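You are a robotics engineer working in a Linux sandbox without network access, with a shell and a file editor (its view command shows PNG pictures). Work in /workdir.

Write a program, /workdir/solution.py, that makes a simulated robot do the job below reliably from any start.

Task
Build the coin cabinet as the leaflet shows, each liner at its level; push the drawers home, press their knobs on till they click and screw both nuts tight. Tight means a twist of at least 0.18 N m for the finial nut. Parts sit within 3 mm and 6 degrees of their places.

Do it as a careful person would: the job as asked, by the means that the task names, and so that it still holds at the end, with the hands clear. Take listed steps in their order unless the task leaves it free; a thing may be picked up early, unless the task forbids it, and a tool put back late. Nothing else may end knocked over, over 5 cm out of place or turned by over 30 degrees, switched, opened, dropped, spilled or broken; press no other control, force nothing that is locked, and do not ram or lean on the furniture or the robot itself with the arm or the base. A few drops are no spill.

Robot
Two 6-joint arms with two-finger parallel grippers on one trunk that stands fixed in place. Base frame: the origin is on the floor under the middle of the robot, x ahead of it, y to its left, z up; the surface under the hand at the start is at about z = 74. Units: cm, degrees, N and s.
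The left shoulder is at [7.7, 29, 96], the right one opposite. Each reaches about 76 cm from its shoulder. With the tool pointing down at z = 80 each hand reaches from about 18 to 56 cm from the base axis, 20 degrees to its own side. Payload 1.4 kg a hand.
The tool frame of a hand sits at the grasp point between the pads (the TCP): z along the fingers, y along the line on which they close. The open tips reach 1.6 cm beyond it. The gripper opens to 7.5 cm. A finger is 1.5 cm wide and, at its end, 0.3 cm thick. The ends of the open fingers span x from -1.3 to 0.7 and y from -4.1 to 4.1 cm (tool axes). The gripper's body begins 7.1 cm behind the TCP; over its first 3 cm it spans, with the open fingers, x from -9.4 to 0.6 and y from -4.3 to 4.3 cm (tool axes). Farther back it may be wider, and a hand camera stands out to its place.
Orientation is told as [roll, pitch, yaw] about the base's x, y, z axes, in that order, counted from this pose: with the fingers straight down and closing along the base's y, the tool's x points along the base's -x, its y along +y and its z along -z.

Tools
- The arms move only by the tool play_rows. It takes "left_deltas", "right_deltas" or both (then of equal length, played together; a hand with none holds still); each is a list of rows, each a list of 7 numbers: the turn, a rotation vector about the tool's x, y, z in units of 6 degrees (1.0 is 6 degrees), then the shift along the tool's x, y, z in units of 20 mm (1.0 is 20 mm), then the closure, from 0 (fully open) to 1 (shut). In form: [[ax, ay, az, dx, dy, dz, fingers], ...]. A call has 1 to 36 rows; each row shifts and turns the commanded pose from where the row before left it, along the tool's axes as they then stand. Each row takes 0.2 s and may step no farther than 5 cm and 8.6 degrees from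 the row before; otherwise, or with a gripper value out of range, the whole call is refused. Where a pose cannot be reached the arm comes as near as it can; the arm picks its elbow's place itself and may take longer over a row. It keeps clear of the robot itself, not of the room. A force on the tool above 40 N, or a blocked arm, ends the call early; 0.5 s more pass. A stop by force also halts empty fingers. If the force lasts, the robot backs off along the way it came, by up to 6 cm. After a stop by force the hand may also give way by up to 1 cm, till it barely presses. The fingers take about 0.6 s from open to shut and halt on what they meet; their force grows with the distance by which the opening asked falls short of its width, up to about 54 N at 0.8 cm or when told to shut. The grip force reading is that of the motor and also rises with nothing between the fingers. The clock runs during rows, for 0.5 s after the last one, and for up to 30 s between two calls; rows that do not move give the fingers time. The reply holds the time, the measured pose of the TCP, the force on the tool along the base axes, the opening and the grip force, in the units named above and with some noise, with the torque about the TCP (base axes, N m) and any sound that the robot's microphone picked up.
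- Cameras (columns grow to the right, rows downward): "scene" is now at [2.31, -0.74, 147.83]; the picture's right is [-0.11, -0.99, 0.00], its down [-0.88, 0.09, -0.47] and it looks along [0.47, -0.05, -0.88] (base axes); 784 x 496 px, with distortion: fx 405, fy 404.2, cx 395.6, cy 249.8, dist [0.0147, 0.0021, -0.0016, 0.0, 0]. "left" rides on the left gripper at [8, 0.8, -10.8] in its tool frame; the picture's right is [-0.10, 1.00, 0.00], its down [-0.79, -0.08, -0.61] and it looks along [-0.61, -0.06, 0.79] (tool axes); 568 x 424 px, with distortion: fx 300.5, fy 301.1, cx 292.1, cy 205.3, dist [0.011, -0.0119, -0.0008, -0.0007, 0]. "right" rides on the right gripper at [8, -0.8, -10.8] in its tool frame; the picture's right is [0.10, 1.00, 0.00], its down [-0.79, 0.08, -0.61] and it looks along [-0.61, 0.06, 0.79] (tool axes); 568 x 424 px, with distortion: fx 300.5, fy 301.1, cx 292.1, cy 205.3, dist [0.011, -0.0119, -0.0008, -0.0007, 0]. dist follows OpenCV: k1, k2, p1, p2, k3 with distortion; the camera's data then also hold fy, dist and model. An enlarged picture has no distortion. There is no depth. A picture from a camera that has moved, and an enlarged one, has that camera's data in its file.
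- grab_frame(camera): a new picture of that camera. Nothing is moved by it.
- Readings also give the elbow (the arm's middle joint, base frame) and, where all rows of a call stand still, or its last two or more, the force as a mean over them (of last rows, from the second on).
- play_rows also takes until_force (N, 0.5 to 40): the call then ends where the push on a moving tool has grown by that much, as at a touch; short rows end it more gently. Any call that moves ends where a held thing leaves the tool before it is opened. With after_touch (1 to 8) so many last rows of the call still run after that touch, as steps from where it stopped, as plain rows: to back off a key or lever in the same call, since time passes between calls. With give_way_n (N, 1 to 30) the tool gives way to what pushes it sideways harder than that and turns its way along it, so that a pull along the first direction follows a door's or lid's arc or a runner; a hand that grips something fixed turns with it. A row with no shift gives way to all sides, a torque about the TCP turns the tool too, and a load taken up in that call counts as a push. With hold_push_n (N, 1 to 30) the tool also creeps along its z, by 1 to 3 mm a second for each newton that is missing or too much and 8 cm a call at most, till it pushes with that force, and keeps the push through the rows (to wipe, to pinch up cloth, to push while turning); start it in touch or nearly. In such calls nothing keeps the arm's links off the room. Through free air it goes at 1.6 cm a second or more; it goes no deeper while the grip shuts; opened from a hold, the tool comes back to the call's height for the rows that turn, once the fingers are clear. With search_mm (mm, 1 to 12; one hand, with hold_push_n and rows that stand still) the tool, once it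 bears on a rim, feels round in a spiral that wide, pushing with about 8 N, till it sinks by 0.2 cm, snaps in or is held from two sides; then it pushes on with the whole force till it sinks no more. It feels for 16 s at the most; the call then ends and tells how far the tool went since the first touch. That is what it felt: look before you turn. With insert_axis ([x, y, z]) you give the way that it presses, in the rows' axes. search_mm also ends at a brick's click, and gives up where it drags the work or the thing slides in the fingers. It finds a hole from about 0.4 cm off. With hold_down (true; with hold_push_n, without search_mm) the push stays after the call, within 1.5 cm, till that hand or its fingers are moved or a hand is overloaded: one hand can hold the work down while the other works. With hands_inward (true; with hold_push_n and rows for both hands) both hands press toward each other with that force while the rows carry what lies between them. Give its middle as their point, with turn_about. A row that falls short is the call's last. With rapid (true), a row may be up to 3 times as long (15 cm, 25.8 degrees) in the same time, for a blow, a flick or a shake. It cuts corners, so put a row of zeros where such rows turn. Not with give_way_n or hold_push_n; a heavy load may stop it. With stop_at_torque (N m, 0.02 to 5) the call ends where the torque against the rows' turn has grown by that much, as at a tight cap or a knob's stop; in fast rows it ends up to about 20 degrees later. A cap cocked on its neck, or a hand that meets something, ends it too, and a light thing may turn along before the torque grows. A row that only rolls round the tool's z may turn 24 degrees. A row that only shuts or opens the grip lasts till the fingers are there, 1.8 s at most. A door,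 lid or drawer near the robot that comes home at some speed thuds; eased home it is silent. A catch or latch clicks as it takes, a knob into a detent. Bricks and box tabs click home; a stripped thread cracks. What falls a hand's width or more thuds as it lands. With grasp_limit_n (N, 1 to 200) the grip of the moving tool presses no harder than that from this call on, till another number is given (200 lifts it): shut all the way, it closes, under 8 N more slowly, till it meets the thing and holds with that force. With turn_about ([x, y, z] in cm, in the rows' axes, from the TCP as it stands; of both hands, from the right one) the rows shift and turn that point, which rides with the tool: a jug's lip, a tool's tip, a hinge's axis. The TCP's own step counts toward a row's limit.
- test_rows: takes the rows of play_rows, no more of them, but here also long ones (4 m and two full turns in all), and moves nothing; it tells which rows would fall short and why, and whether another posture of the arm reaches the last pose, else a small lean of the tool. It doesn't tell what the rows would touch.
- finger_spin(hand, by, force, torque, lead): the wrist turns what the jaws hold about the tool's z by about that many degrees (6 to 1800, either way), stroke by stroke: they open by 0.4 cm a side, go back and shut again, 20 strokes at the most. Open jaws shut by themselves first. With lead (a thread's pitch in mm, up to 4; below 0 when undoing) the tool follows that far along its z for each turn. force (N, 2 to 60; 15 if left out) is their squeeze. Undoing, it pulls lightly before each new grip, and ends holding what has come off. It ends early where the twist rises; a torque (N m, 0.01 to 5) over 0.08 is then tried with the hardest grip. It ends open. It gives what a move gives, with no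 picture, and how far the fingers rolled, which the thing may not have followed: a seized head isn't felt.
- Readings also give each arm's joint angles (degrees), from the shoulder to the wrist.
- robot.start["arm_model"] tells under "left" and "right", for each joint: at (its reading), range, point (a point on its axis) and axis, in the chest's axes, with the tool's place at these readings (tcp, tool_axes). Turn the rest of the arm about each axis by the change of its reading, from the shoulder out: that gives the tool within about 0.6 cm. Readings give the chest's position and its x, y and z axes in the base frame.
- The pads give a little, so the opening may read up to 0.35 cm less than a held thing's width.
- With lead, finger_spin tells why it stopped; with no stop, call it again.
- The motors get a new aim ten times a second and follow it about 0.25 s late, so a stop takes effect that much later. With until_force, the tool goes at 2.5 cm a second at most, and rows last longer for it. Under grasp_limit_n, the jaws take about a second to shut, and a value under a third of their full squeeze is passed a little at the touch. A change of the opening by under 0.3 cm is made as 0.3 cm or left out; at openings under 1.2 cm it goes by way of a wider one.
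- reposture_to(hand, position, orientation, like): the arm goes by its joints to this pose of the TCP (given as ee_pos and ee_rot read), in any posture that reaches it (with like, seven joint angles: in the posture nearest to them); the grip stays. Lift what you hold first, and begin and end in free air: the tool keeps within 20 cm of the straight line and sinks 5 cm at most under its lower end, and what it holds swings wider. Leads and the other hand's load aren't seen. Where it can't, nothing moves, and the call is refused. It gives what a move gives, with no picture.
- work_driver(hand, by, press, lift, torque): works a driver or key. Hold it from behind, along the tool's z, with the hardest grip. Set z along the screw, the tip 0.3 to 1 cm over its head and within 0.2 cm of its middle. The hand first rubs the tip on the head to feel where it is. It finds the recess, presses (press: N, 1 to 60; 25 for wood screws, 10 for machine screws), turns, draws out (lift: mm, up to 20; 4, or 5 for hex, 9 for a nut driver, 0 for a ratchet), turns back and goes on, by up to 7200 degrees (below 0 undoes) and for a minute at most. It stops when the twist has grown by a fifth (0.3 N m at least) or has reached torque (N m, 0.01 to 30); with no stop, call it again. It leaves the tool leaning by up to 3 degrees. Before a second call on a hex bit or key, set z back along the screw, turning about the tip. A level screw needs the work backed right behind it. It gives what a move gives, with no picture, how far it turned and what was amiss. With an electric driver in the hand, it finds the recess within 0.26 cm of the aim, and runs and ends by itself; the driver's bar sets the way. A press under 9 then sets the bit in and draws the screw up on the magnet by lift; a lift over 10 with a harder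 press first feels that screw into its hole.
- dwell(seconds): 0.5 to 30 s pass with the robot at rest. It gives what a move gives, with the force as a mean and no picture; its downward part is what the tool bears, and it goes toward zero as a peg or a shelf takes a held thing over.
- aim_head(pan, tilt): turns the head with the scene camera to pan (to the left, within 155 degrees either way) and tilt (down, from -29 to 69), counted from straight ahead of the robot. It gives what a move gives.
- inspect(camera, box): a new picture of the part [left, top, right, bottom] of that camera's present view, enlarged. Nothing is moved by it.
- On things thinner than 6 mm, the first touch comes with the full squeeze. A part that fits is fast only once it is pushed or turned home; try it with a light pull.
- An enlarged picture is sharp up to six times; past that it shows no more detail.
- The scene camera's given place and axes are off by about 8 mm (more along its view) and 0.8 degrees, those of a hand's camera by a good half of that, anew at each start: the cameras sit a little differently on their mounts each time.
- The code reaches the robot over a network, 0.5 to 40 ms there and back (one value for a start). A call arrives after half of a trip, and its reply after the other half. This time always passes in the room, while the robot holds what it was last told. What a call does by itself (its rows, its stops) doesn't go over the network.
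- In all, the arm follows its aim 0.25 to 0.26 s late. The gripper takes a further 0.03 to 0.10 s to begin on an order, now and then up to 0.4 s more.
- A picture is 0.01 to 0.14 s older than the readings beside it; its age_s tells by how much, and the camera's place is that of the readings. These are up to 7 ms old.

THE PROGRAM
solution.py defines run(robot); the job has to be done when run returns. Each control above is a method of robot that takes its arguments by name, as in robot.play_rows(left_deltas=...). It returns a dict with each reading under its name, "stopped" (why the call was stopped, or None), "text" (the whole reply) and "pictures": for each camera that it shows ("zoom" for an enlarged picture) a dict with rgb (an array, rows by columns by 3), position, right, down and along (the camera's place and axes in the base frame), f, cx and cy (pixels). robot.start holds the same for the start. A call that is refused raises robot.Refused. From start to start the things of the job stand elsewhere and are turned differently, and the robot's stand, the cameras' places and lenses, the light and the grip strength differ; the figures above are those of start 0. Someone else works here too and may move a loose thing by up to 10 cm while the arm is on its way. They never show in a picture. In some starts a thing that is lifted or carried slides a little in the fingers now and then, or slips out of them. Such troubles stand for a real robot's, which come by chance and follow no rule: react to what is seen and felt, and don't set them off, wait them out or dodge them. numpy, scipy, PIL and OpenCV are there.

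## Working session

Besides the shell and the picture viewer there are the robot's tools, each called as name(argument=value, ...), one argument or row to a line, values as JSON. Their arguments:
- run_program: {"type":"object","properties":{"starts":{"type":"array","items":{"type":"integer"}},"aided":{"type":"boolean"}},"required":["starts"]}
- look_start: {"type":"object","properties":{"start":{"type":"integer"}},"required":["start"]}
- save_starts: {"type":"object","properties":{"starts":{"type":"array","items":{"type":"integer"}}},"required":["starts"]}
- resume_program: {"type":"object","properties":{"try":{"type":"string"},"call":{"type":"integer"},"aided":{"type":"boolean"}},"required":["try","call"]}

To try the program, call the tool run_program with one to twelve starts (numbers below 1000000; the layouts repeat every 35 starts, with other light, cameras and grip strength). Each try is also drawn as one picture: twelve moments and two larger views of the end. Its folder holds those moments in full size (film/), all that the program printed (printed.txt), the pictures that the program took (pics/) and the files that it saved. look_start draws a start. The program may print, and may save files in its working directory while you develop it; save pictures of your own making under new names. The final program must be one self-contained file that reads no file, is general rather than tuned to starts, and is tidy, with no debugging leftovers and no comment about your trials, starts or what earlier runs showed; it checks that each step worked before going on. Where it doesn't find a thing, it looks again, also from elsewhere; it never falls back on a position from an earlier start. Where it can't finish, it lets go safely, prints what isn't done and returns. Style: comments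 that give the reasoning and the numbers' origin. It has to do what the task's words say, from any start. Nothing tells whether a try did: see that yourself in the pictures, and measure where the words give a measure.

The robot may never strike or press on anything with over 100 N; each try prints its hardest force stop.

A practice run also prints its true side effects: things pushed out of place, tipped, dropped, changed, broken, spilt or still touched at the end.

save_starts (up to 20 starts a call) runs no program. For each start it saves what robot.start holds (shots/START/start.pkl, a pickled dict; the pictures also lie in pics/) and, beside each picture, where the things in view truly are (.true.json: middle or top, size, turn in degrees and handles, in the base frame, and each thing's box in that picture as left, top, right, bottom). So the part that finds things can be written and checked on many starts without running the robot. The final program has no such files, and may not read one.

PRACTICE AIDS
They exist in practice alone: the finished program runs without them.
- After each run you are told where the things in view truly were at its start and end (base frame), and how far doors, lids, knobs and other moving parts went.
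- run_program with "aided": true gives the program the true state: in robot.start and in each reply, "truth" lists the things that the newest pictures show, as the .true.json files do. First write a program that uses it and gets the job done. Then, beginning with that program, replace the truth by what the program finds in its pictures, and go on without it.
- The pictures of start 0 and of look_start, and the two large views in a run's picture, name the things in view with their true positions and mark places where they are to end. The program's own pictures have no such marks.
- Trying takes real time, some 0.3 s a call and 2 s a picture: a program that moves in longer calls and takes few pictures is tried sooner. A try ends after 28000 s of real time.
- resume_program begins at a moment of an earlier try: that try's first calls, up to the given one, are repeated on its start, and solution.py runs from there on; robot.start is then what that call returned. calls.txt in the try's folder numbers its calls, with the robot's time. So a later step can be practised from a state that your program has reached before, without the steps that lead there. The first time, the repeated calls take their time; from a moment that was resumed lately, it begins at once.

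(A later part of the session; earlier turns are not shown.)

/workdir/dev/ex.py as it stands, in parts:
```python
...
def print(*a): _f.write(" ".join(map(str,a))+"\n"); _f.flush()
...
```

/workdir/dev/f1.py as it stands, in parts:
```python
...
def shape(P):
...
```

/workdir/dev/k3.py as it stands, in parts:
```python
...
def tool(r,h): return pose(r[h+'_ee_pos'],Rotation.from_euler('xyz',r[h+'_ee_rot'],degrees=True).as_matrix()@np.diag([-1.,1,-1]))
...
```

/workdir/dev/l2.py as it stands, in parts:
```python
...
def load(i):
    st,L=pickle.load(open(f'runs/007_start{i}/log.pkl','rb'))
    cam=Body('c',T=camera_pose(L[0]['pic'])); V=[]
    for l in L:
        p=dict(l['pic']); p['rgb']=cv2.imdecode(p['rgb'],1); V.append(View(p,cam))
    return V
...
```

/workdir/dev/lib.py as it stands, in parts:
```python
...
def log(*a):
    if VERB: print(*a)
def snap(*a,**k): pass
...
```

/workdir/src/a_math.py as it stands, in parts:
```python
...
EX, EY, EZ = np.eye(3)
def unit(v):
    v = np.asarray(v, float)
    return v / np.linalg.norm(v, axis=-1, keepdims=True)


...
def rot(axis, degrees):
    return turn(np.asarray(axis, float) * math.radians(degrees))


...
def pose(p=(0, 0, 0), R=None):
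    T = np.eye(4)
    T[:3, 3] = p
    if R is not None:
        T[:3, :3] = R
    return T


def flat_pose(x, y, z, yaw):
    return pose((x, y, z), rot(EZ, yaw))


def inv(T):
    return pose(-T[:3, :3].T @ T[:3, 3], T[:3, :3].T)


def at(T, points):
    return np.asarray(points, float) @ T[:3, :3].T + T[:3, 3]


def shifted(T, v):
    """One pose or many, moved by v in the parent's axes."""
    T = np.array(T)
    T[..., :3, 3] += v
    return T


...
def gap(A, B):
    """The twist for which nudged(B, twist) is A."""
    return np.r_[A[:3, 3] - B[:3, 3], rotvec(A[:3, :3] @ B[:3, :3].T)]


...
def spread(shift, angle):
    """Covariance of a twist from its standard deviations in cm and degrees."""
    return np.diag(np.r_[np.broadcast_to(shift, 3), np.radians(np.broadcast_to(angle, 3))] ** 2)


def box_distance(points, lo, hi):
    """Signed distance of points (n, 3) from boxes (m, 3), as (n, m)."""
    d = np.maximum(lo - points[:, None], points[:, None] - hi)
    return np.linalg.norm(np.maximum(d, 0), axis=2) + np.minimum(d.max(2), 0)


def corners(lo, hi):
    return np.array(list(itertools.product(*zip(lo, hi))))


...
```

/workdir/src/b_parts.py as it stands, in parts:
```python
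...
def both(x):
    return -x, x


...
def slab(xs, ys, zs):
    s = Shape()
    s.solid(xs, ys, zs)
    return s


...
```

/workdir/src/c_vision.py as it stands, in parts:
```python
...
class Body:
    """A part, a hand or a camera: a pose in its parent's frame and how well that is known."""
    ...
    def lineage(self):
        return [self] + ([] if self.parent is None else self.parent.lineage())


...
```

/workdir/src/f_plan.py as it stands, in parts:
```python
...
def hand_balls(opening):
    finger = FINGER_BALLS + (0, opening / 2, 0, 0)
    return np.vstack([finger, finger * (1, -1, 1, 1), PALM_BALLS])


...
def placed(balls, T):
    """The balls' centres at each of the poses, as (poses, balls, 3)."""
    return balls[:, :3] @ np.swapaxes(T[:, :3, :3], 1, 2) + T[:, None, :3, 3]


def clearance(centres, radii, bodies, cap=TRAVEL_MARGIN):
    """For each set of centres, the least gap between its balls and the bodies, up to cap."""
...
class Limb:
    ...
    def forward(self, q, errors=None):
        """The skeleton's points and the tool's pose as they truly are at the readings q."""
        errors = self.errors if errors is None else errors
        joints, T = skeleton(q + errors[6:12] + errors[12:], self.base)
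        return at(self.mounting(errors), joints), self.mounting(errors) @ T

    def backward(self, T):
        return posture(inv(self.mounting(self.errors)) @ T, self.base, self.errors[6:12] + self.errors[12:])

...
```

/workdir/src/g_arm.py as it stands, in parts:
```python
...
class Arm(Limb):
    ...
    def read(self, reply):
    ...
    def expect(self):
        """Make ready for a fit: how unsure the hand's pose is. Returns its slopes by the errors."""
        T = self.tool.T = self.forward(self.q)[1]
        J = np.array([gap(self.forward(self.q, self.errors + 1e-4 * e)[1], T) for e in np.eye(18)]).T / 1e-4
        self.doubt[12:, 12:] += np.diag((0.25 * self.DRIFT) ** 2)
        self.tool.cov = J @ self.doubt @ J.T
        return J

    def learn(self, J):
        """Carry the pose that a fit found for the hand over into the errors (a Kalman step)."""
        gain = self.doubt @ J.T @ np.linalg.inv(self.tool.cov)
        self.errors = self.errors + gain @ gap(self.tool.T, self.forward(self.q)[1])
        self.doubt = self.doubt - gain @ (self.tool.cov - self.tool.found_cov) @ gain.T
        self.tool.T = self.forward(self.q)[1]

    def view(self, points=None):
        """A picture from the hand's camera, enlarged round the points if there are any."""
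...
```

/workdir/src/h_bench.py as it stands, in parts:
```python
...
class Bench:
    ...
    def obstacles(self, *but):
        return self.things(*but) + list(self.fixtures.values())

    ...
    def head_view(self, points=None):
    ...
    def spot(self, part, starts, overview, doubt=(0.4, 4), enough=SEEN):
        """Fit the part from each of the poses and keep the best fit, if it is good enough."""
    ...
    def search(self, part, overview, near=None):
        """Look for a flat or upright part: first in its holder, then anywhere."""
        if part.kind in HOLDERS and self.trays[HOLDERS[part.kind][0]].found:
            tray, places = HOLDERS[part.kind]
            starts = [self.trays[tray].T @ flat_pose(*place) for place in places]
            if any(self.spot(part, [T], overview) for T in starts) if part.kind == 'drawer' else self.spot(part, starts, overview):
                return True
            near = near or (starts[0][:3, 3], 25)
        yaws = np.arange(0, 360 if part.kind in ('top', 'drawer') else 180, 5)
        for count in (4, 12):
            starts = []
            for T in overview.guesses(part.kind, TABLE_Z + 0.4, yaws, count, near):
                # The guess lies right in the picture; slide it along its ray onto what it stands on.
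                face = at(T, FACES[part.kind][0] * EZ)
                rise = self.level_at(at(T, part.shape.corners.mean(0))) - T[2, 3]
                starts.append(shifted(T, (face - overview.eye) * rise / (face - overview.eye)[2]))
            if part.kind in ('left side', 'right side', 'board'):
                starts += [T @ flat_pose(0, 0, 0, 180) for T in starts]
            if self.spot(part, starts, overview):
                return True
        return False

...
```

```bash
cd /workdir; python - <<'E'
s=open('src/h_bench.py').read()
s=s.replace("""            if any(self.spot(part, [T], overview) for T in starts) if part.kind == 'drawer' else self.spot(part, starts, overview):
                return True
""","""            # The drawers are alike and are numbered as they lie; the sides' holders are compared.
            groups = [[T] for T in starts] if part.kind == 'drawer' else [starts]
            if any(self.spot(part, group, overview, (0.15, 1.5)) for group in groups):
                return True
""")
s+='''
    def look(self, arm, focus, head=False, close=False, enough=0.5):
        """Measure the bodies in focus, and the hand's pose with them. Returns whether they are there.

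        The things around are measured too: they steady the hand's pose. head adds an enlarged
        picture from the head's camera, close one from the hand's.
        """
        points = np.vstack([at(b.world, b.shape.corners) for b in focus])
        views = [arm.view()]
        if close:
            views.append(arm.view(at(focus[0].world, corners(focus[0].shape.bounds[0] - 1, focus[0].shape.bounds[1] + 1))))
        if head:
            views.append(self.head_view(points))
        self.views = views
        return self.measure(arm, views, focus, enough)

    def measure(self, arm, views, focus, enough=0.5):
        things, middle = self.things(), at(arm.tool.T, (0, 0, 3))
        around = [p for p in things if p not in focus and not isinstance(p.shape, Turned) and p.parent is not arm.other.tool]
        around.sort(key=lambda p: box_distance(at(inv(p.world), [middle]), *(b[None] for b in p.shape.bounds))[0, 0])
        seen = focus + around[:6]
        # What is built into something else moves with it, unless it is in focus.
        roots = [p.lineage()[-1] for p in seen]
        free = list(dict.fromkeys([arm.tool, *focus, *roots, self.head]))
        J = arm.expect()
        before = [(b.T, b.cov) for b in free]
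        standing = [p for p in seen if arm.tool not in p.lineage()]
        shares = fit(views, seen, free, things, [(standing, [arm.tool])] + [([b], [b]) for b in focus])
        good = all(shares[b][0] > enough and shares[b][1] >= 12 for b in focus)
        log(' look', arm.name, good, 'hand', gap(arm.tool.T, before[0][0]) * (1, 1, 1, 57, 57, 57), *[f'| {b.name} {shares[b][0]:.2f}/{shares[b][1]} {gap(b.T, before[free.index(b)][0]) * (1, 1, 1, 57, 57, 57)}' for b in focus], '|', *['%d' % (100 * shares[p][0]) for p in around[:6]])  #DBG
        snap(views, seen, things)  #DBG
        if good:
            arm.learn(J)
        for body, (T, cov) in zip(free, before):
            if not good:
                body.T = T
            elif isinstance(body, Part) and body not in self.trays.values():
                body.cov = body.found_cov + spread(0.04, 0.2)
        return good
'''
open('src/h_bench.py','w').write(s)
E
cat > src/i_grips.py <<'E'
# ---------------------------------------------------------------------------
# Ways to hold each part, and the choice of arm, grip and, if need be, a place to change grip
# ---------------------------------------------------------------------------
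BACK_OFF = 2.8      # cm along the fingers from which a grip is approached, and by which it is left
SPARE = 0.4         # the least gap between an opened finger and the part


class Grip:
    """The tool's pose in a part's frame, the width between the fingers, and how much it is disliked."""

    def __init__(self, T, width, cost):
        self.T, self.width, self.cost = T, width, cost


def pinches(tips, across, tilts, width, cost=0.0, down=-EZ):
    """Grips that close along across and reach down to one of the tips, leaning by the tilts."""
    grips = []
    for tip, tilt, y in itertools.product(tips, tilts, (across, -across)):
        z = rot(across, tilt) @ down
        # A leaning finger reaches the tip with its lower corner, 0.72 cm from its middle.
        end = tip + 0.72 * np.clip(tilt / 30, -1, 1) * np.cross(across, z)
        grips.append(Grip(pose(end - FINGERTIP * z, np.c_[np.cross(y, z), y, z]), width, cost + 0.3 * (tilt / 60) ** 2))
    return grips


def grip_table():
    leans = range(-75, 76, 15)
    # A side is held above its upper rail, the drawer's front above the liner.
    side = pinches([(x, 0, 9.5) for x in (-3.5, -1, 2)], EY, leans, 1.32)
    liner = pinches([(0, 0, 0.85)], EX, leans[1:-1], 0.42)
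    table = {
        'plinth': [g for yaw in range(0, 180, 20) for g in
                   pinches([(0, y, 10.5) for y in both(ROD_Y)], rot(EZ, yaw) @ EY, (-60, -45, -25, 0, 25, 45, 60), 0.5)],
        'left side': side, 'right side': side,
        'back': pinches([(0, y, 9.4) for y in (-3, 0, 3)], EX, leans, 0.5),
        'drawer': [g for y in (-3.7, -2, 0, 2, 3.7) for g in pinches([(0.395, y, 1.15)], EX, leans[1:-1], 0.79, 0.03 * abs(y))]
        + pinches([(9.33, 0, 0.6)], EX, leans[2:-2], 0.48, 0.8)
        + pinches([(x, y, 0.6) for x in (4, 7) for y in both(5.475)], EY, leans[2:-2], 0.51, 0.8),
        'top': pinches([(-0.83, 0, 1.45)], EX, leans[1:-1], 3.86) + pinches([(-0.83, 0, 1.45)], EY, leans[1:-1], 5.92, 0.1),
        'board': pinches([(0, y, 2.3) for y in (-2.5, 0, 2.5)], EX, leans[1:-1], 0.6),
        'nut': pinches([(0, 0, 0.35)], EY, (-60, -45, -30, 0, 30, 45, 60), 2.6),
        'knob': pinches([(-0.62, 0, 1.2)], EY, (-62, -55, -48, -40, -25, 0, 25, 40, 48, 55, 62), 1.8, down=-EX),
        **dict.fromkeys(WELL_RADII, liner)}
    for kind, grips in table.items():
        # Drop the grips for which the hand would run into the part itself.
        for grip in grips:
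            balls, T = hand_balls(grip.width + 2 * SPARE), np.array([grip.T @ pose((0, 0, -d)) for d in (0, 1, 2)])
            grip.free = kind in ('nut', 'knob') or clearance(placed(balls, T), balls[:, 3], [Body(kind, SHAPES[kind])]).min() > 0.1
        table[kind] = [g for g in grips if g.free]
    return table


def twins(kind):
    """The turns about its own z after which a part of this kind looks the same."""
    count = 24 if kind in ('nut', 'knob') else 2 if kind == 'back' or kind in WELL_RADII else 1
    return [flat_pose(0, 0, 0, 360 * i / count) for i in range(count)]


class Stop:
    """A pose in which a part is taken or left, the way out of it (cm, base axes), and its cost."""

    def __init__(self, T, out, cost=0.0, twin=None, skew=None):
        self.T, self.out, self.cost, self.twin, self.skew = T, np.asarray(out, float), cost, twin, skew


def tool_poses(stops, grips):
    """The hand's pose for each stop and grip, as (stops, grips, 4, 4)."""
    T = np.array([s.T for s in stops])[:, None] @ np.array([g.T for g in grips])
    for i, stop in enumerate(stops):
        if stop.skew is not None:
            T[i, :, :3, :3] = stop.skew @ T[i, :, :3, :3]
    return T


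def ease(arm, stops, grips, bodies=None, most=300):
    """How well the arm can serve each stop with each grip: 0 at best, -inf if not at all.

    Without bodies only the joints are judged. With them, the most promising pairs are also checked
    for room: on the way in with the part, and on the way out with opened fingers.
    """
    T = tool_poses(stops, grips)
    out = np.array([s.out for s in stops])[:, None]
    keys = [T @ pose((0, 0, -d)) for d in (0, BACK_OFF / 2, BACK_OFF)] + [shifted(T, out * k) for k in (0.3, 0.65, 1)]
    q, slack = arm.backward(np.stack(keys, 2))
    slack = np.where(np.abs(np.diff(q[:, :, [2, 1, 0, 3, 4, 5]], axis=2)).max((2, 3)) < 45, slack.min(2), -1)
    score = np.where(slack > 1.5, -3 * np.exp(-slack / 5), -np.inf) - np.array([s.cost for s in stops])[:, None]
    if bodies is None:
        return score
    # Each grip's best stops come first.
    order = np.argsort((np.argsort(np.argsort(-score, 0), 0) - 0.1 * score).ravel())[:most]
    pairs = np.array(np.unravel_index(order[np.isfinite(score.ravel()[order])], score.shape)).T
    checked = np.full(score.shape, -np.inf)
    widths = np.array([g.width for g in grips])
    for width in set(widths[pairs[:, 1]]):
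        i, j = pairs[widths[pairs[:, 1]] == width].T
        room = arm.room(q[i, j].reshape(-1, 6), bodies, width + 2 * SPARE, wary=False).reshape(-1, 6).min(1)
        checked[i, j] = np.where(room > 0.05, score[i, j] - 2 * np.exp(-room / 0.25), -np.inf)
    return checked


def pick_stops(part, lift, skewed):
    """The ways to take the part where it is. A thin upright panel may be taken askew, to gain reach:
    under a light grip it rights itself between the fingers as it leaves its holder."""
    stops = [Stop(part.world @ S, lift * EZ, twin=S) for S in twins(part.kind)]
    if skewed:
        T = part.world
        along = T[:3, 0] if 'side' in part.kind else T[:3, 1]
        skews = [(rot(axis, angle), abs(angle)) for axis in (along, EZ, unit(along + EZ), unit(along - EZ))
                 for angle in (-18, -14, -10, -5, 5, 10, 14, 18)]
        stops += [Stop(s.T, s.out, 0.4 + angle / 8, s.twin, R) for s in stops for R, angle in skews]
    return stops


class Move:
    """One carry: the arm, the grip, and the stops at its two ends."""

    def __init__(self, arm, grip, start, end, score):
        self.arm, self.grip, self.start, self.end, self.score = arm, grip, start, end, score


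def best_move(arms, grips, starts, ends, bodies, later, spots):
    """The best carry from one of the starts to one of the ends, or the first of two by way of a spot.

    bodies are in the way at the start, later at the ends; spots() lists free places on the table.
    """
    dislike = np.array([g.cost for g in grips])
    take = {arm: ease(arm, starts, grips, bodies) - dislike for arm in arms}
    leave = {arm: ease(arm, ends, grips, later) for arm in arms}
    moves = []
    for arm in arms:
        total = take[arm].max(0) + leave[arm].max(0)
        j = total.argmax()
        moves.append(Move(arm, grips[j], starts[take[arm][:, j].argmax()], ends[leave[arm][:, j].argmax()], total[j]))
    # A change of grip costs about as much as a joint right at its limit.
    detour = 3.0
    if max(m.score for m in moves) < -detour - 1 and (places := spots()):
        def totals(stops, obstacles):
            """Per stop the score of the best pair of carries, and the arm and grip of the first."""
            first, second = np.full((2, len(stops), len(arms), len(grips)), -np.inf)
            for k, arm in enumerate(arms):
                before, after = take[arm].max(0), leave[arm].max(0) - dislike
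                used = np.flatnonzero(np.isfinite(np.maximum(before, after)))
                if len(used):
                    there = ease(arm, stops, [grips[j] for j in used], obstacles, 500)
                    first[:, k, used], second[:, k, used] = before[used] + there, after[used] + there
            first, second = first.reshape(len(stops), -1), second.reshape(len(stops), -1)
            return first.max(1) + second.max(1) - detour, first.argmax(1)

        rough = totals(places, None)[0]
        ranked = [places[i] for i in np.argsort(-rough) if np.isfinite(rough[i])]
        for batch in (ranked[:24], ranked[24:120:4], ranked[120::12][:24]):
            if batch:
                total, first = totals(batch, bodies)
                i = total.argmax()
                k, j = divmod(first[i], len(grips))
                moves.append(Move(arms[k], grips[j], starts[take[arms[k]][:, j].argmax()], batch[i], total[i]))
                if total[i] > -detour - 4:
                    break
    move = max(moves, key=lambda m: m.score)
    return move if np.isfinite(move.score) else None
E
cat > dev/p1.py <<'E'
exec(open('/workdir/dev/lib.py').read())
t=time.time(); G=grip_table(); print({k:len(v) for k,v in G.items()},time.time()-t, len(hand_balls(1)))
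E
python dev/p1.py
```

```text
{'plinth': 236, 'left side': 42, 'right side': 42, 'back': 60, 'drawer': 130, 'top': 29, 'board': 54, 'nut': 14, 'knob': 22, 'green': 16, 'red': 16, 'blue': 16, 'orange': 16} 0.3367905616760254 243
```

```bash
cd /workdir; ls src; cat > dev/world.py <<'E'
exec(open('/workdir/dev/lib.py').read())
def world(i,dx=0,dy=0):
    r=type('R',(),{})(); r.start=pickle.load(open(f'shots/{i}/start.pkl','rb')); B=(Job if 'Job' in globals() else Bench)(r)
    L=pickle.load(open(f'v/lay{i}.pkl','rb'))
    for p in B.parts+list(B.trays.values()): p.found,p.T=L[p.name]; p.T=shifted(p.T,(dx,dy,0))
    B.fixtures['wall']=Body('wall', slab(both(70), (-60, -34.5), (0, 100)),shifted(L['wall'][1],(dx,dy,0)))
    B.fixtures['leaflet']=Body('leaflet', slab((-0.8, 8), both(SHEET[0] / 2 + 1), (0, SHEET[1] + 1)),shifted(L['leaflet'][1],(dx,dy,0)))
    for a in B.arms: a.q=a.aim=np.array([10*a.side,-30,95,80,0,0.]); a.tool.T=a.forward(a.q)[1]
    B.order=['green','red','blue','orange']
    return B
E
cat > dev/p2.py <<'E'
exec(open('/workdir/dev/world.py').read())
G=grip_table()
def f(m): return '   --  ' if m is None else '%s%5.1f ' % (m.arm.name[0],m.score)
def only(B,kind,ends,later):
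    r=[(ease(a,ends,G[kind],later,120)-np.array([g.cost for g in G[kind]])).max() for a in B.arms]
    return '%4.1f/%4.1f '%tuple(max(x,-9.9) for x in r)
for dx,dy in eval(sys.argv[1]):
  print('dx,dy',dx,dy,'        Lside  Rside  back   drawer0-3                   knob0     knob3     top     nutL      nutR      board')
  B=world(5,dx,dy+5); P0={p:p.T for p in B.parts}
  for x,y,yaw in eval(sys.argv[2]):
    for p in B.parts: p.parent=None; p.T=P0[p]
    C=B.plinth.T=flat_pose(x,y+dy,74,yaw); s=''
    def do(p,seat,out,lift,shorts=(0,)):
        ends=[Stop(shifted(C@seat@S,unit(out)*d),out-unit(out)*d,0.15*d) for S in twins(p.kind) for d in shorts]
        m=best_move(B.arms,G[p.kind],pick_stops(p,lift,p.kind in('back','board','left side','right side')),ends,B.obstacles(p),B.obstacles(p),lambda:[])
        p.T=C@seat; return f(m)
    for p,k in zip(B.sides,(1,-1)): s+=do(p,pose((0,6.5*k,1.2)),15.2*EZ,1.2)
    s+=do(B.back,pose((4.81,0,1.68)),12*EZ,3)
    for p,z,c in zip(B.drawers,DRAWER_LEVELS,B.order):
        B.liners[c].T=pose((4.94,0,.36)); B.liners[c].parent=p; s+=do(p,pose((-5.46,0,z+.3)),-10.2*C[:3,0],1.5,(1,2,3,4))
    for z in DRAWER_LEVELS[::3]:
        s+=only(B,'knob',[Stop(C@pose((-5.46,0,z+1.32),rot(EY,-90))@S,-1.2*C[:3,0]) for S in twins('knob')],B.obstacles())
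    s+=do(B.top,pose((0,0,13.2)),3.2*EZ,1.5)+' '
    Gn=G['nut']; G['nut']=[g for g in Gn if g.cost==0]
    for k in (1,-1): s+=only(B,'nut',[Stop(C@pose((0,6.5*k,14.37))@S,2*EZ) for S in twins('nut')],B.obstacles())
    G['nut']=Gn
    s+=do(B.board,pose((4.78,0,13.6)),1.4*EZ,1.8)
    print('%3d %3d %4d      '%(x,y,yaw),s,flush=True)
E
time python dev/p2.py "[(0,0)]" "[(x,-1,a) for x in (38,42,46) for a in (-40,-20,0,20,40)]"
```

```text
0_head.py
a_math.py
b_parts.py
c_vision.py
d_kin.py
e_find.py
f_plan.py
g_arm.py
h_bench.py
i_grips.py
dx,dy 0 0         Lside  Rside  back   drawer0-3                   knob0     knob3     top     nutL      nutR      board
 38  -1  -40       l -1.6 l -2.1    --  r -1.5 l -0.8 l -0.2 l -0.2 -0.9/-1.1 -0.7/-0.3 r -0.1  -0.8/-9.9 -1.0/-0.6 r -1.9 
 38  -1  -20       l -1.6 r -0.9 l -3.0 l -1.3 l -0.7 l -0.2 l -0.2 -9.9/-0.8 -9.9/-0.4 r -0.1  -0.7/-9.9 -1.8/-0.6 r -1.9 
 38  -1    0       l -1.6 r -0.7 l -2.6 l -1.3 l -0.7 l -0.2 l -0.3 -9.9/-9.9 -2.1/-2.3 r -0.1  -0.6/-1.5 -9.9/-0.6 r -2.1 
 38  -1   20       l -1.7 r -1.0 l -2.6 l -1.3 l -0.9 l -0.2 l -0.3 -0.9/-9.9 -0.4/-9.9 r -0.1  -0.6/-1.2 -9.9/-0.6 r -2.4 
 38  -1   40       l -3.3 r -0.8 l -2.6 l -1.4 l -1.0 l -0.2 l -0.3 -1.2/-1.0 -0.3/-0.8 r -0.2  -0.6/-0.8 -9.9/-0.8    --  
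 42  -1  -40       l -1.8 l -2.3    --  r -1.3 l -0.3 l -0.2 l -0.2 -0.8/-1.0 -0.7/-0.3 r -0.1  -1.7/-9.9 -1.8/-0.6 r -2.0 
 42  -1  -20       l -1.6 r -1.0 l -5.4 l -1.3 l -0.7 l -0.2 l -0.3 -0.8/-0.8 -0.6/-0.6 r -0.1  -1.0/-9.9 -9.9/-0.6 r -2.1 
 42  -1    0       l -1.6 r -0.6 l -2.7 l -1.3 l -0.7 l -0.2 l -0.3 -0.8/-0.8 -2.1/-2.5 r -0.1  -0.7/-9.9 -9.9/-0.7 r -2.5 
 42  -1   20       l -1.7 r -0.7 l -2.6 l -1.3 l -0.7 l -0.2 l -0.3 -0.8/-0.8 -0.5/-0.6 r -0.2  -0.7/-2.3 -9.9/-0.8 r -3.2 
 42  -1   40       l -3.4 r -0.6 l -2.6 l -1.3 l -0.7 l -0.2 l -0.3 -1.0/-0.9 -0.3/-0.7 r -0.2  -0.7/-1.1 -9.9/-1.2    --  
 46  -1  -40       l -2.0 l -2.7    --  r -1.3 l -0.3 l -0.3 l -0.3 -0.8/-1.0 -0.6/-0.3 r -0.1  -9.9/-9.9 -9.9/-0.7 r -2.3 
 46  -1  -20       l -2.0 r -1.6    --  l -1.3 l -0.7 l -0.2 l -0.3 -0.8/-0.8 -0.6/-0.6 r -0.1  -2.7/-9.9 -9.9/-0.8 r -2.6 
 46  -1    0       l -1.8 r -1.4 l -3.9 l -1.3 l -0.7 l -0.2 l -0.3 -0.8/-0.8 -0.6/-0.6 r -0.1  -1.4/-9.9 -9.9/-1.1 r -3.0 
 46  -1   20       l -1.9 r -1.3 l -2.7 l -1.3 l -0.7 l -0.2 l -0.3 -0.8/-0.8 -0.5/-0.6 r -0.2  -0.9/-9.9 -9.9/-1.8    --  
 46  -1   40       l -3.4 r -0.6 l -2.6 l -1.3 l -0.7 l -0.3 l -0.4 -1.0/-0.8 -0.3/-0.6 r -0.2  -0.8/-9.9 -9.9/-9.9    --  
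real	0m38.171s
user	0m58.167s
sys	0m3.191s
```

```bash
cd /workdir; ls; wc -l src/*; cat src/0_head.py src/a_math.py src/b_parts.py
```

```text
dev
mm.py
mont.py
pics
runs
shots
solution.py
src
start0
v
   12 src/0_head.py
   99 src/a_math.py
  215 src/b_parts.py
  271 src/c_vision.py
   64 src/d_kin.py
  184 src/e_find.py
  170 src/f_plan.py
  172 src/g_arm.py
  283 src/h_bench.py
  160 src/i_grips.py
 1630 total
"""Builds the coin cabinet with two soft arms, guided by the head's and the hands' cameras."""
import itertools
import math
import pickle, sys, time  #DBG

import cv2
import numpy as np
from scipy.linalg import block_diag
from scipy.optimize import linear_sum_assignment
from scipy.sparse.csgraph import dijkstra
from scipy.spatial.distance import cdist
from scipy.spatial.transform import Rotation
# ---------------------------------------------------------------------------
# Poses are 4 x 4 matrices in cm; angles that people read are in degrees.
# ---------------------------------------------------------------------------
EX, EY, EZ = np.eye(3)


def unit(v):
    v = np.asarray(v, float)
    return v / np.linalg.norm(v, axis=-1, keepdims=True)


def turn(vector):
    """Rotation matrix of a rotation vector in radians."""
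    return cv2.Rodrigues(np.asarray(vector, float))[0]


def rot(axis, degrees):
    return turn(np.asarray(axis, float) * math.radians(degrees))


def shortest_turn(a, b):
    """The rotation that takes the unit vector a to b."""
    axis = np.cross(a, b)
    return turn(unit(axis + 1e-12) * math.atan2(np.linalg.norm(axis), a @ b))


def rotvec(R):
    return Rotation.from_matrix(R[:3, :3]).as_rotvec()


def pose(p=(0, 0, 0), R=None):
    T = np.eye(4)
    T[:3, 3] = p
    if R is not None:
        T[:3, :3] = R
    return T


def flat_pose(x, y, z, yaw):
    return pose((x, y, z), rot(EZ, yaw))


def inv(T):
    return pose(-T[:3, :3].T @ T[:3, 3], T[:3, :3].T)


def at(T, points):
    return np.asarray(points, float) @ T[:3, :3].T + T[:3, 3]


def shifted(T, v):
    """One pose or many, moved by v in the parent's axes."""
    T = np.array(T)
    T[..., :3, 3] += v
    return T


def nudged(T, twist):
    """T shifted by twist[:3] and turned about its own origin by twist[3:], in its parent's axes."""
    return pose(T[:3, 3] + twist[:3], turn(twist[3:]) @ T[:3, :3])


def gap(A, B):
    """The twist for which nudged(B, twist) is A."""
    return np.r_[A[:3, 3] - B[:3, 3], rotvec(A[:3, :3] @ B[:3, :3].T)]


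def apart(A, B):
    """Distance (cm) and angle (degrees) between two poses."""
    d = gap(A, B)
    return np.linalg.norm(d[:3]), math.degrees(np.linalg.norm(d[3:]))


def yaw_of(T):
    return math.degrees(math.atan2(T[1, 0], T[0, 0]))


def wrap(angle, period=360.0):
    return (angle + period / 2) % period - period / 2


def spread(shift, angle):
    """Covariance of a twist from its standard deviations in cm and degrees."""
    return np.diag(np.r_[np.broadcast_to(shift, 3), np.radians(np.broadcast_to(angle, 3))] ** 2)


def box_distance(points, lo, hi):
    """Signed distance of points (n, 3) from boxes (m, 3), as (n, m)."""
    d = np.maximum(lo - points[:, None], points[:, None] - hi)
    return np.linalg.norm(np.maximum(d, 0), axis=2) + np.minimum(d.max(2), 0)


def corners(lo, hi):
    return np.array(list(itertools.product(*zip(lo, hi))))


def spaced(a, b, step):
    """Evenly spaced values from a to b, both included, at most step apart."""
    return np.linspace(a, b, math.ceil(np.linalg.norm(np.subtract(b, a)) / step) + 1)
# ---------------------------------------------------------------------------
# Shapes
# ---------------------------------------------------------------------------
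EDGE_NOISE = 0.4    # pixels
PIXEL_CENTRE = -0.5


class Shape:
    """Boxes that hide and collide, and edges that a camera can see."""
    step = 0.2   # cm between the samples along an edge

    def __init__(self):
        self.lo, self.hi = np.zeros((0, 3)), np.zeros((0, 3))
        self.points, self.along = np.zeros((0, 3)), np.zeros((0, 3))
        self.rods = []

    def solid(self, xs, ys, zs):
        span = np.sort([xs, ys, zs], axis=1)
        self.lo, self.hi = np.vstack([self.lo, span[:, 0]]), np.vstack([self.hi, span[:, 1]])
        self.bounds = self.lo.min(0), self.hi.max(0)
        self.corners = corners(*self.bounds)

    def edge(self, a, b):
        a, b = np.array(a, float), np.array(b, float)
        length = np.linalg.norm(b - a)
        n = int(round(length, 1) / self.step + 0.5) - 1
        if n > 0:
            self.points = np.vstack([self.points, np.linspace(a, b, n + 2)[1:-1]])
            self.along = np.vstack([self.along, np.tile((b - a) / length, (n, 1))])

    def frame(self, xs, ys, zs):
        """The edges of a box or, where one span is a single number, of a rectangle."""
        spans = [np.atleast_1d(s) for s in (xs, ys, zs)]
        for k in range(3):
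            if len(spans[k]) == 2:
                for corner in itertools.product(*[s[:1] if i == k else s for i, s in enumerate(spans)]):
                    self.edge(corner, [spans[k][1] if i == k else c for i, c in enumerate(corner)])

    def block(self, xs, ys, zs):
        self.solid(xs, ys, zs)
        self.frame(xs, ys, zs)

    def ring(self, centre, radius, axis=2):
        u, v = np.eye(3)[(axis + 1) % 3], np.eye(3)[(axis + 2) % 3]
        a = np.linspace(0, 2 * np.pi, max(16, int(2 * np.pi * radius / self.step)), endpoint=False)[:, None]
        self.points = np.vstack([self.points, centre + radius * (np.cos(a) * u + np.sin(a) * v)])
        self.along = np.vstack([self.along, np.cos(a) * v - np.sin(a) * u])

    def rod(self, a, b, radius):
        """A round bar; its two contours depend on where it is seen from."""
        a, b = np.array(a, float), np.array(b, float)
        n = max(3, int(round(np.linalg.norm(b - a), 1) / self.step))
        self.rods.append((np.linspace(a, b, n), unit(b - a), radius))

    def outline(self, eye):
        points, along = [self.points], [self.along]
        for line, axis, radius in self.rods:
            side = unit(np.cross(axis, eye - line[0]))
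            points += [line + radius * side, line - radius * side]
            along += [np.tile(axis, (2 * len(line), 1))]
        return np.vstack(points), np.vstack(along)


class Turned(Shape):
    """A round part, from its profile of (z, radius) points; only its contour is trusted, as brass glints."""
    step = 0.06

    def __init__(self, profile, boxes):
        super().__init__()
        self.profile = np.array(profile, float)
        for radius, zs in boxes:
            self.solid(both(radius), both(radius), zs)

    def outline(self, eye):
        z, r = self.profile.T
        dz, dr = np.diff(z), np.diff(r)
        # A band of the profile faces the eye within this angle of the eye's bearing.
        limit = (r[:-1] * dz + dr * (eye[2] - z[:-1])) / np.maximum(math.hypot(*eye[:2]) * dz, 1e-9)
        half = np.arccos(np.clip(limit, -1, 1))
        corners = np.array([(k, half[i]) for i in range(len(dz)) for k in (i, i + 1)])
        path = np.c_[z[corners[:, 0].astype(int)], r[corners[:, 0].astype(int)], corners[:, 1]]
        samples = []
        for a, b in zip(path, path[1:]):
            if a[2] == b[2] and a[2] in (0, np.pi):
                continue
            n = max(1, round(math.hypot(*(b - a)[:2], a[1] * (b[2] - a[2])) / self.step))
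            samples += [(a + (b - a) * (i + 0.5) / n, b - a) for i in range(n) if np.abs(b - a).max() > 1e-6]
        (height, radius, angle), (up, out, around) = np.array(samples).transpose(1, 2, 0)
        points, along = [], []
        for hand in (-1, 1):
            bearing = math.atan2(eye[1], eye[0]) + hand * angle
            radial = np.c_[np.cos(bearing), np.sin(bearing), 0 * bearing]
            points.append(radius[:, None] * radial + height[:, None] * EZ)
            along.append(out[:, None] * radial + (hand * around * radius)[:, None] * np.cross(EZ, radial) + up[:, None] * EZ)
        points, along = np.vstack(points), unit(np.vstack(along) + 1e-9)
        ray = points[:, None] + np.linspace(0.1, 3, 20)[:, None] * unit(eye - points)[:, None]
        inside = np.hypot(ray[..., 0], ray[..., 1]) < np.interp(ray[..., 2], z, r, 0, 0) - 0.02
        shown = ~inside.any(1)
        return points[shown], along[shown]


def both(x):
    return -x, x


# The kit, measured in the cameras' pictures. Each part's frame lies under its middle, with x
# toward the cabinet's back and y to the left as it is built in; the plinth's frame is the cabinet's.
TABLE_Z, TRAY_HEIGHT, TOP_REST = 74.0, 0.8, 1.6
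PLINTH_HEIGHT, ROD_Y, ROD_TIP = 1.68, 6.5, 15.9
SIDE_FOOT, SIDE_HEIGHT, RAIL_TOPS = 1.2, 12.0, (3.33, 6.14, 8.95)
TOP_FOOT, TOP_THICKNESS = SIDE_FOOT + SIDE_HEIGHT, 1.17
DRAWER_FRONT, DRAWER_LEVELS = -5.46, (PLINTH_HEIGHT,) + tuple(SIDE_FOOT + z for z in RAIL_TOPS)
KNOB_HOLE, PIN_LENGTH = 1.32, 0.7
WELL_RADII = {'green': 0.95, 'red': 1.01, 'blue': 1.12, 'orange': 1.28}


def plinth_shape():
    s = Shape()
    s.block(both(6.6), both(8.5), (0, PLINTH_HEIGHT))
    s.frame(-6.68, both(2.22), (0.27, 1.45))
    for k in both(1):
        s.frame(both(5.59), (k * 5.76, k * 7.3), PLINTH_HEIGHT)
        s.rod((0, k * ROD_Y, PLINTH_HEIGHT + 0.3), (0, k * ROD_Y, ROD_TIP - 0.4), 0.24)
        s.solid(both(0.25), (k * ROD_Y - 0.25, k * ROD_Y + 0.25), (PLINTH_HEIGHT, ROD_TIP))
    return s


def side_shape(inward):
    s = Shape()
    s.block(both(5.5), both(0.66), (0, SIDE_HEIGHT))
    s.ring((0, 0, SIDE_HEIGHT), 0.35)
    proud = (inward * 0.66, inward * 1.22)
    for z in RAIL_TOPS:
        s.block((-5.42, 4.12), proud, (z - 0.3, z))
    for strip in ((4.12, 4.5), (5.12, 5.49)):
        s.block(strip, proud, (0.53, SIDE_HEIGHT - 0.53))
    return s


def back_shape():
    s = Shape()
    s.block(both(0.25), both(5.75), (0, 11.5))
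    return s


def drawer_shape():
    """Its frame lies under the middle of the front face."""
    s = Shape()
    s.block((0, 0.79), both(5.74), (0, 2.3))
    s.ring((0, 0, KNOB_HOLE), 0.34, 0)
    s.frame((0.79, 9.57), both(5.73), (0, 1.2))
    s.frame((0.79, 9.09), both(5.22), (0.36, 1.2))
    s.solid((0.79, 9.57), both(5.73), (0, 0.36))
    s.solid((9.09, 9.57), both(5.73), (0, 1.2))
    for k in both(1):
        s.solid((0.79, 9.57), (k * 5.22, k * 5.73), (0, 1.2))
    return s


def liner_shape(well):
    s = Shape()
    s.block(both(4.05), both(5.1), (0, 0.55))
    s.block(both(0.21), both(1.35), (0.55, 1.8))
    for x, y in itertools.product(both(2.2), (-3.3, 0, 3.3)):
        s.ring((x, y, 0.55), well)
    return s


def top_shape():
    s = Shape()
    s.block(both(6.1), both(8.0), (0, TOP_THICKNESS))
    s.block((-2.76, 1.1), both(2.96), (TOP_THICKNESS, 2.4))
    s.frame((4.48, 5.08), both(4.54), TOP_THICKNESS)
    for y in both(ROD_Y):
        s.ring((0, y, TOP_THICKNESS), 0.35)
    return s


def board_shape():
    s = Shape()
    s.block(both(0.3), both(4.5), (0, 4.0))
    s.frame(-0.31, both(3.65), (1.69, 3.6))
    return s


def tray_shape(half_width, holders):
    s = Shape()
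    s.block(both(17.24), both(half_width), (0, TRAY_HEIGHT))
    s.frame(both(16.77), both(half_width - 0.47), TRAY_HEIGHT)
    for xs, ys, height in holders:
        s.block(xs, ys, (TRAY_HEIGHT, TRAY_HEIGHT + height))
    return s


def slab(xs, ys, zs):
    s = Shape()
    s.solid(xs, ys, zs)
    return s


KNOB_HOLDERS = [(-14.0 + 5.2 * i, -13.22) for i in range(4)]
SHAPES = {
    'plinth': plinth_shape(), 'left side': side_shape(-1), 'right side': side_shape(1), 'back': back_shape(),
    'drawer': drawer_shape(), 'top': top_shape(), 'board': board_shape(),
    **{colour: liner_shape(well) for colour, well in WELL_RADII.items()},
    # A knob's frame lies where its pin leaves it, with z away from the pin.
    'knob': Turned([(-0.7, 0), (-0.7, 0.29), (-0.63, 0.35), (0, 0.35), (0, 0.7), (0.4, 0.9), (1.5, 0.9), (1.8, 0.6), (1.8, 0)],
                   [(0.3, (-0.7, 0)), (0.8, (0, 1.8))]),
    'nut': Turned([(0, 0), (0, 1.3), (1.6, 1.3), (1.6, 1.24), (1.95, 1.02), (2.25, 0.58), (2.42, 0)],
                  [(1.15, (0, 1.8)), (0.7, (1.8, 2.4))]),
    'left tray': tray_shape(15.5, [((8.55, 11.45), (2.85, 15.15), 0.3), ((8.55, 11.45), (-15.15, -2.85), 0.3),
                                   ((14.38, 16.02), both(6.49), 2.3)]),
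    'right tray': tray_shape(15.97, [((14.3, 16.2), (-14.73, -4.35), 1.1)]
                             + [((x - 1.02, x + 1.02), (y - 1.02, y + 1.02), 0.68) for x, y in KNOB_HOLDERS]),
}
```

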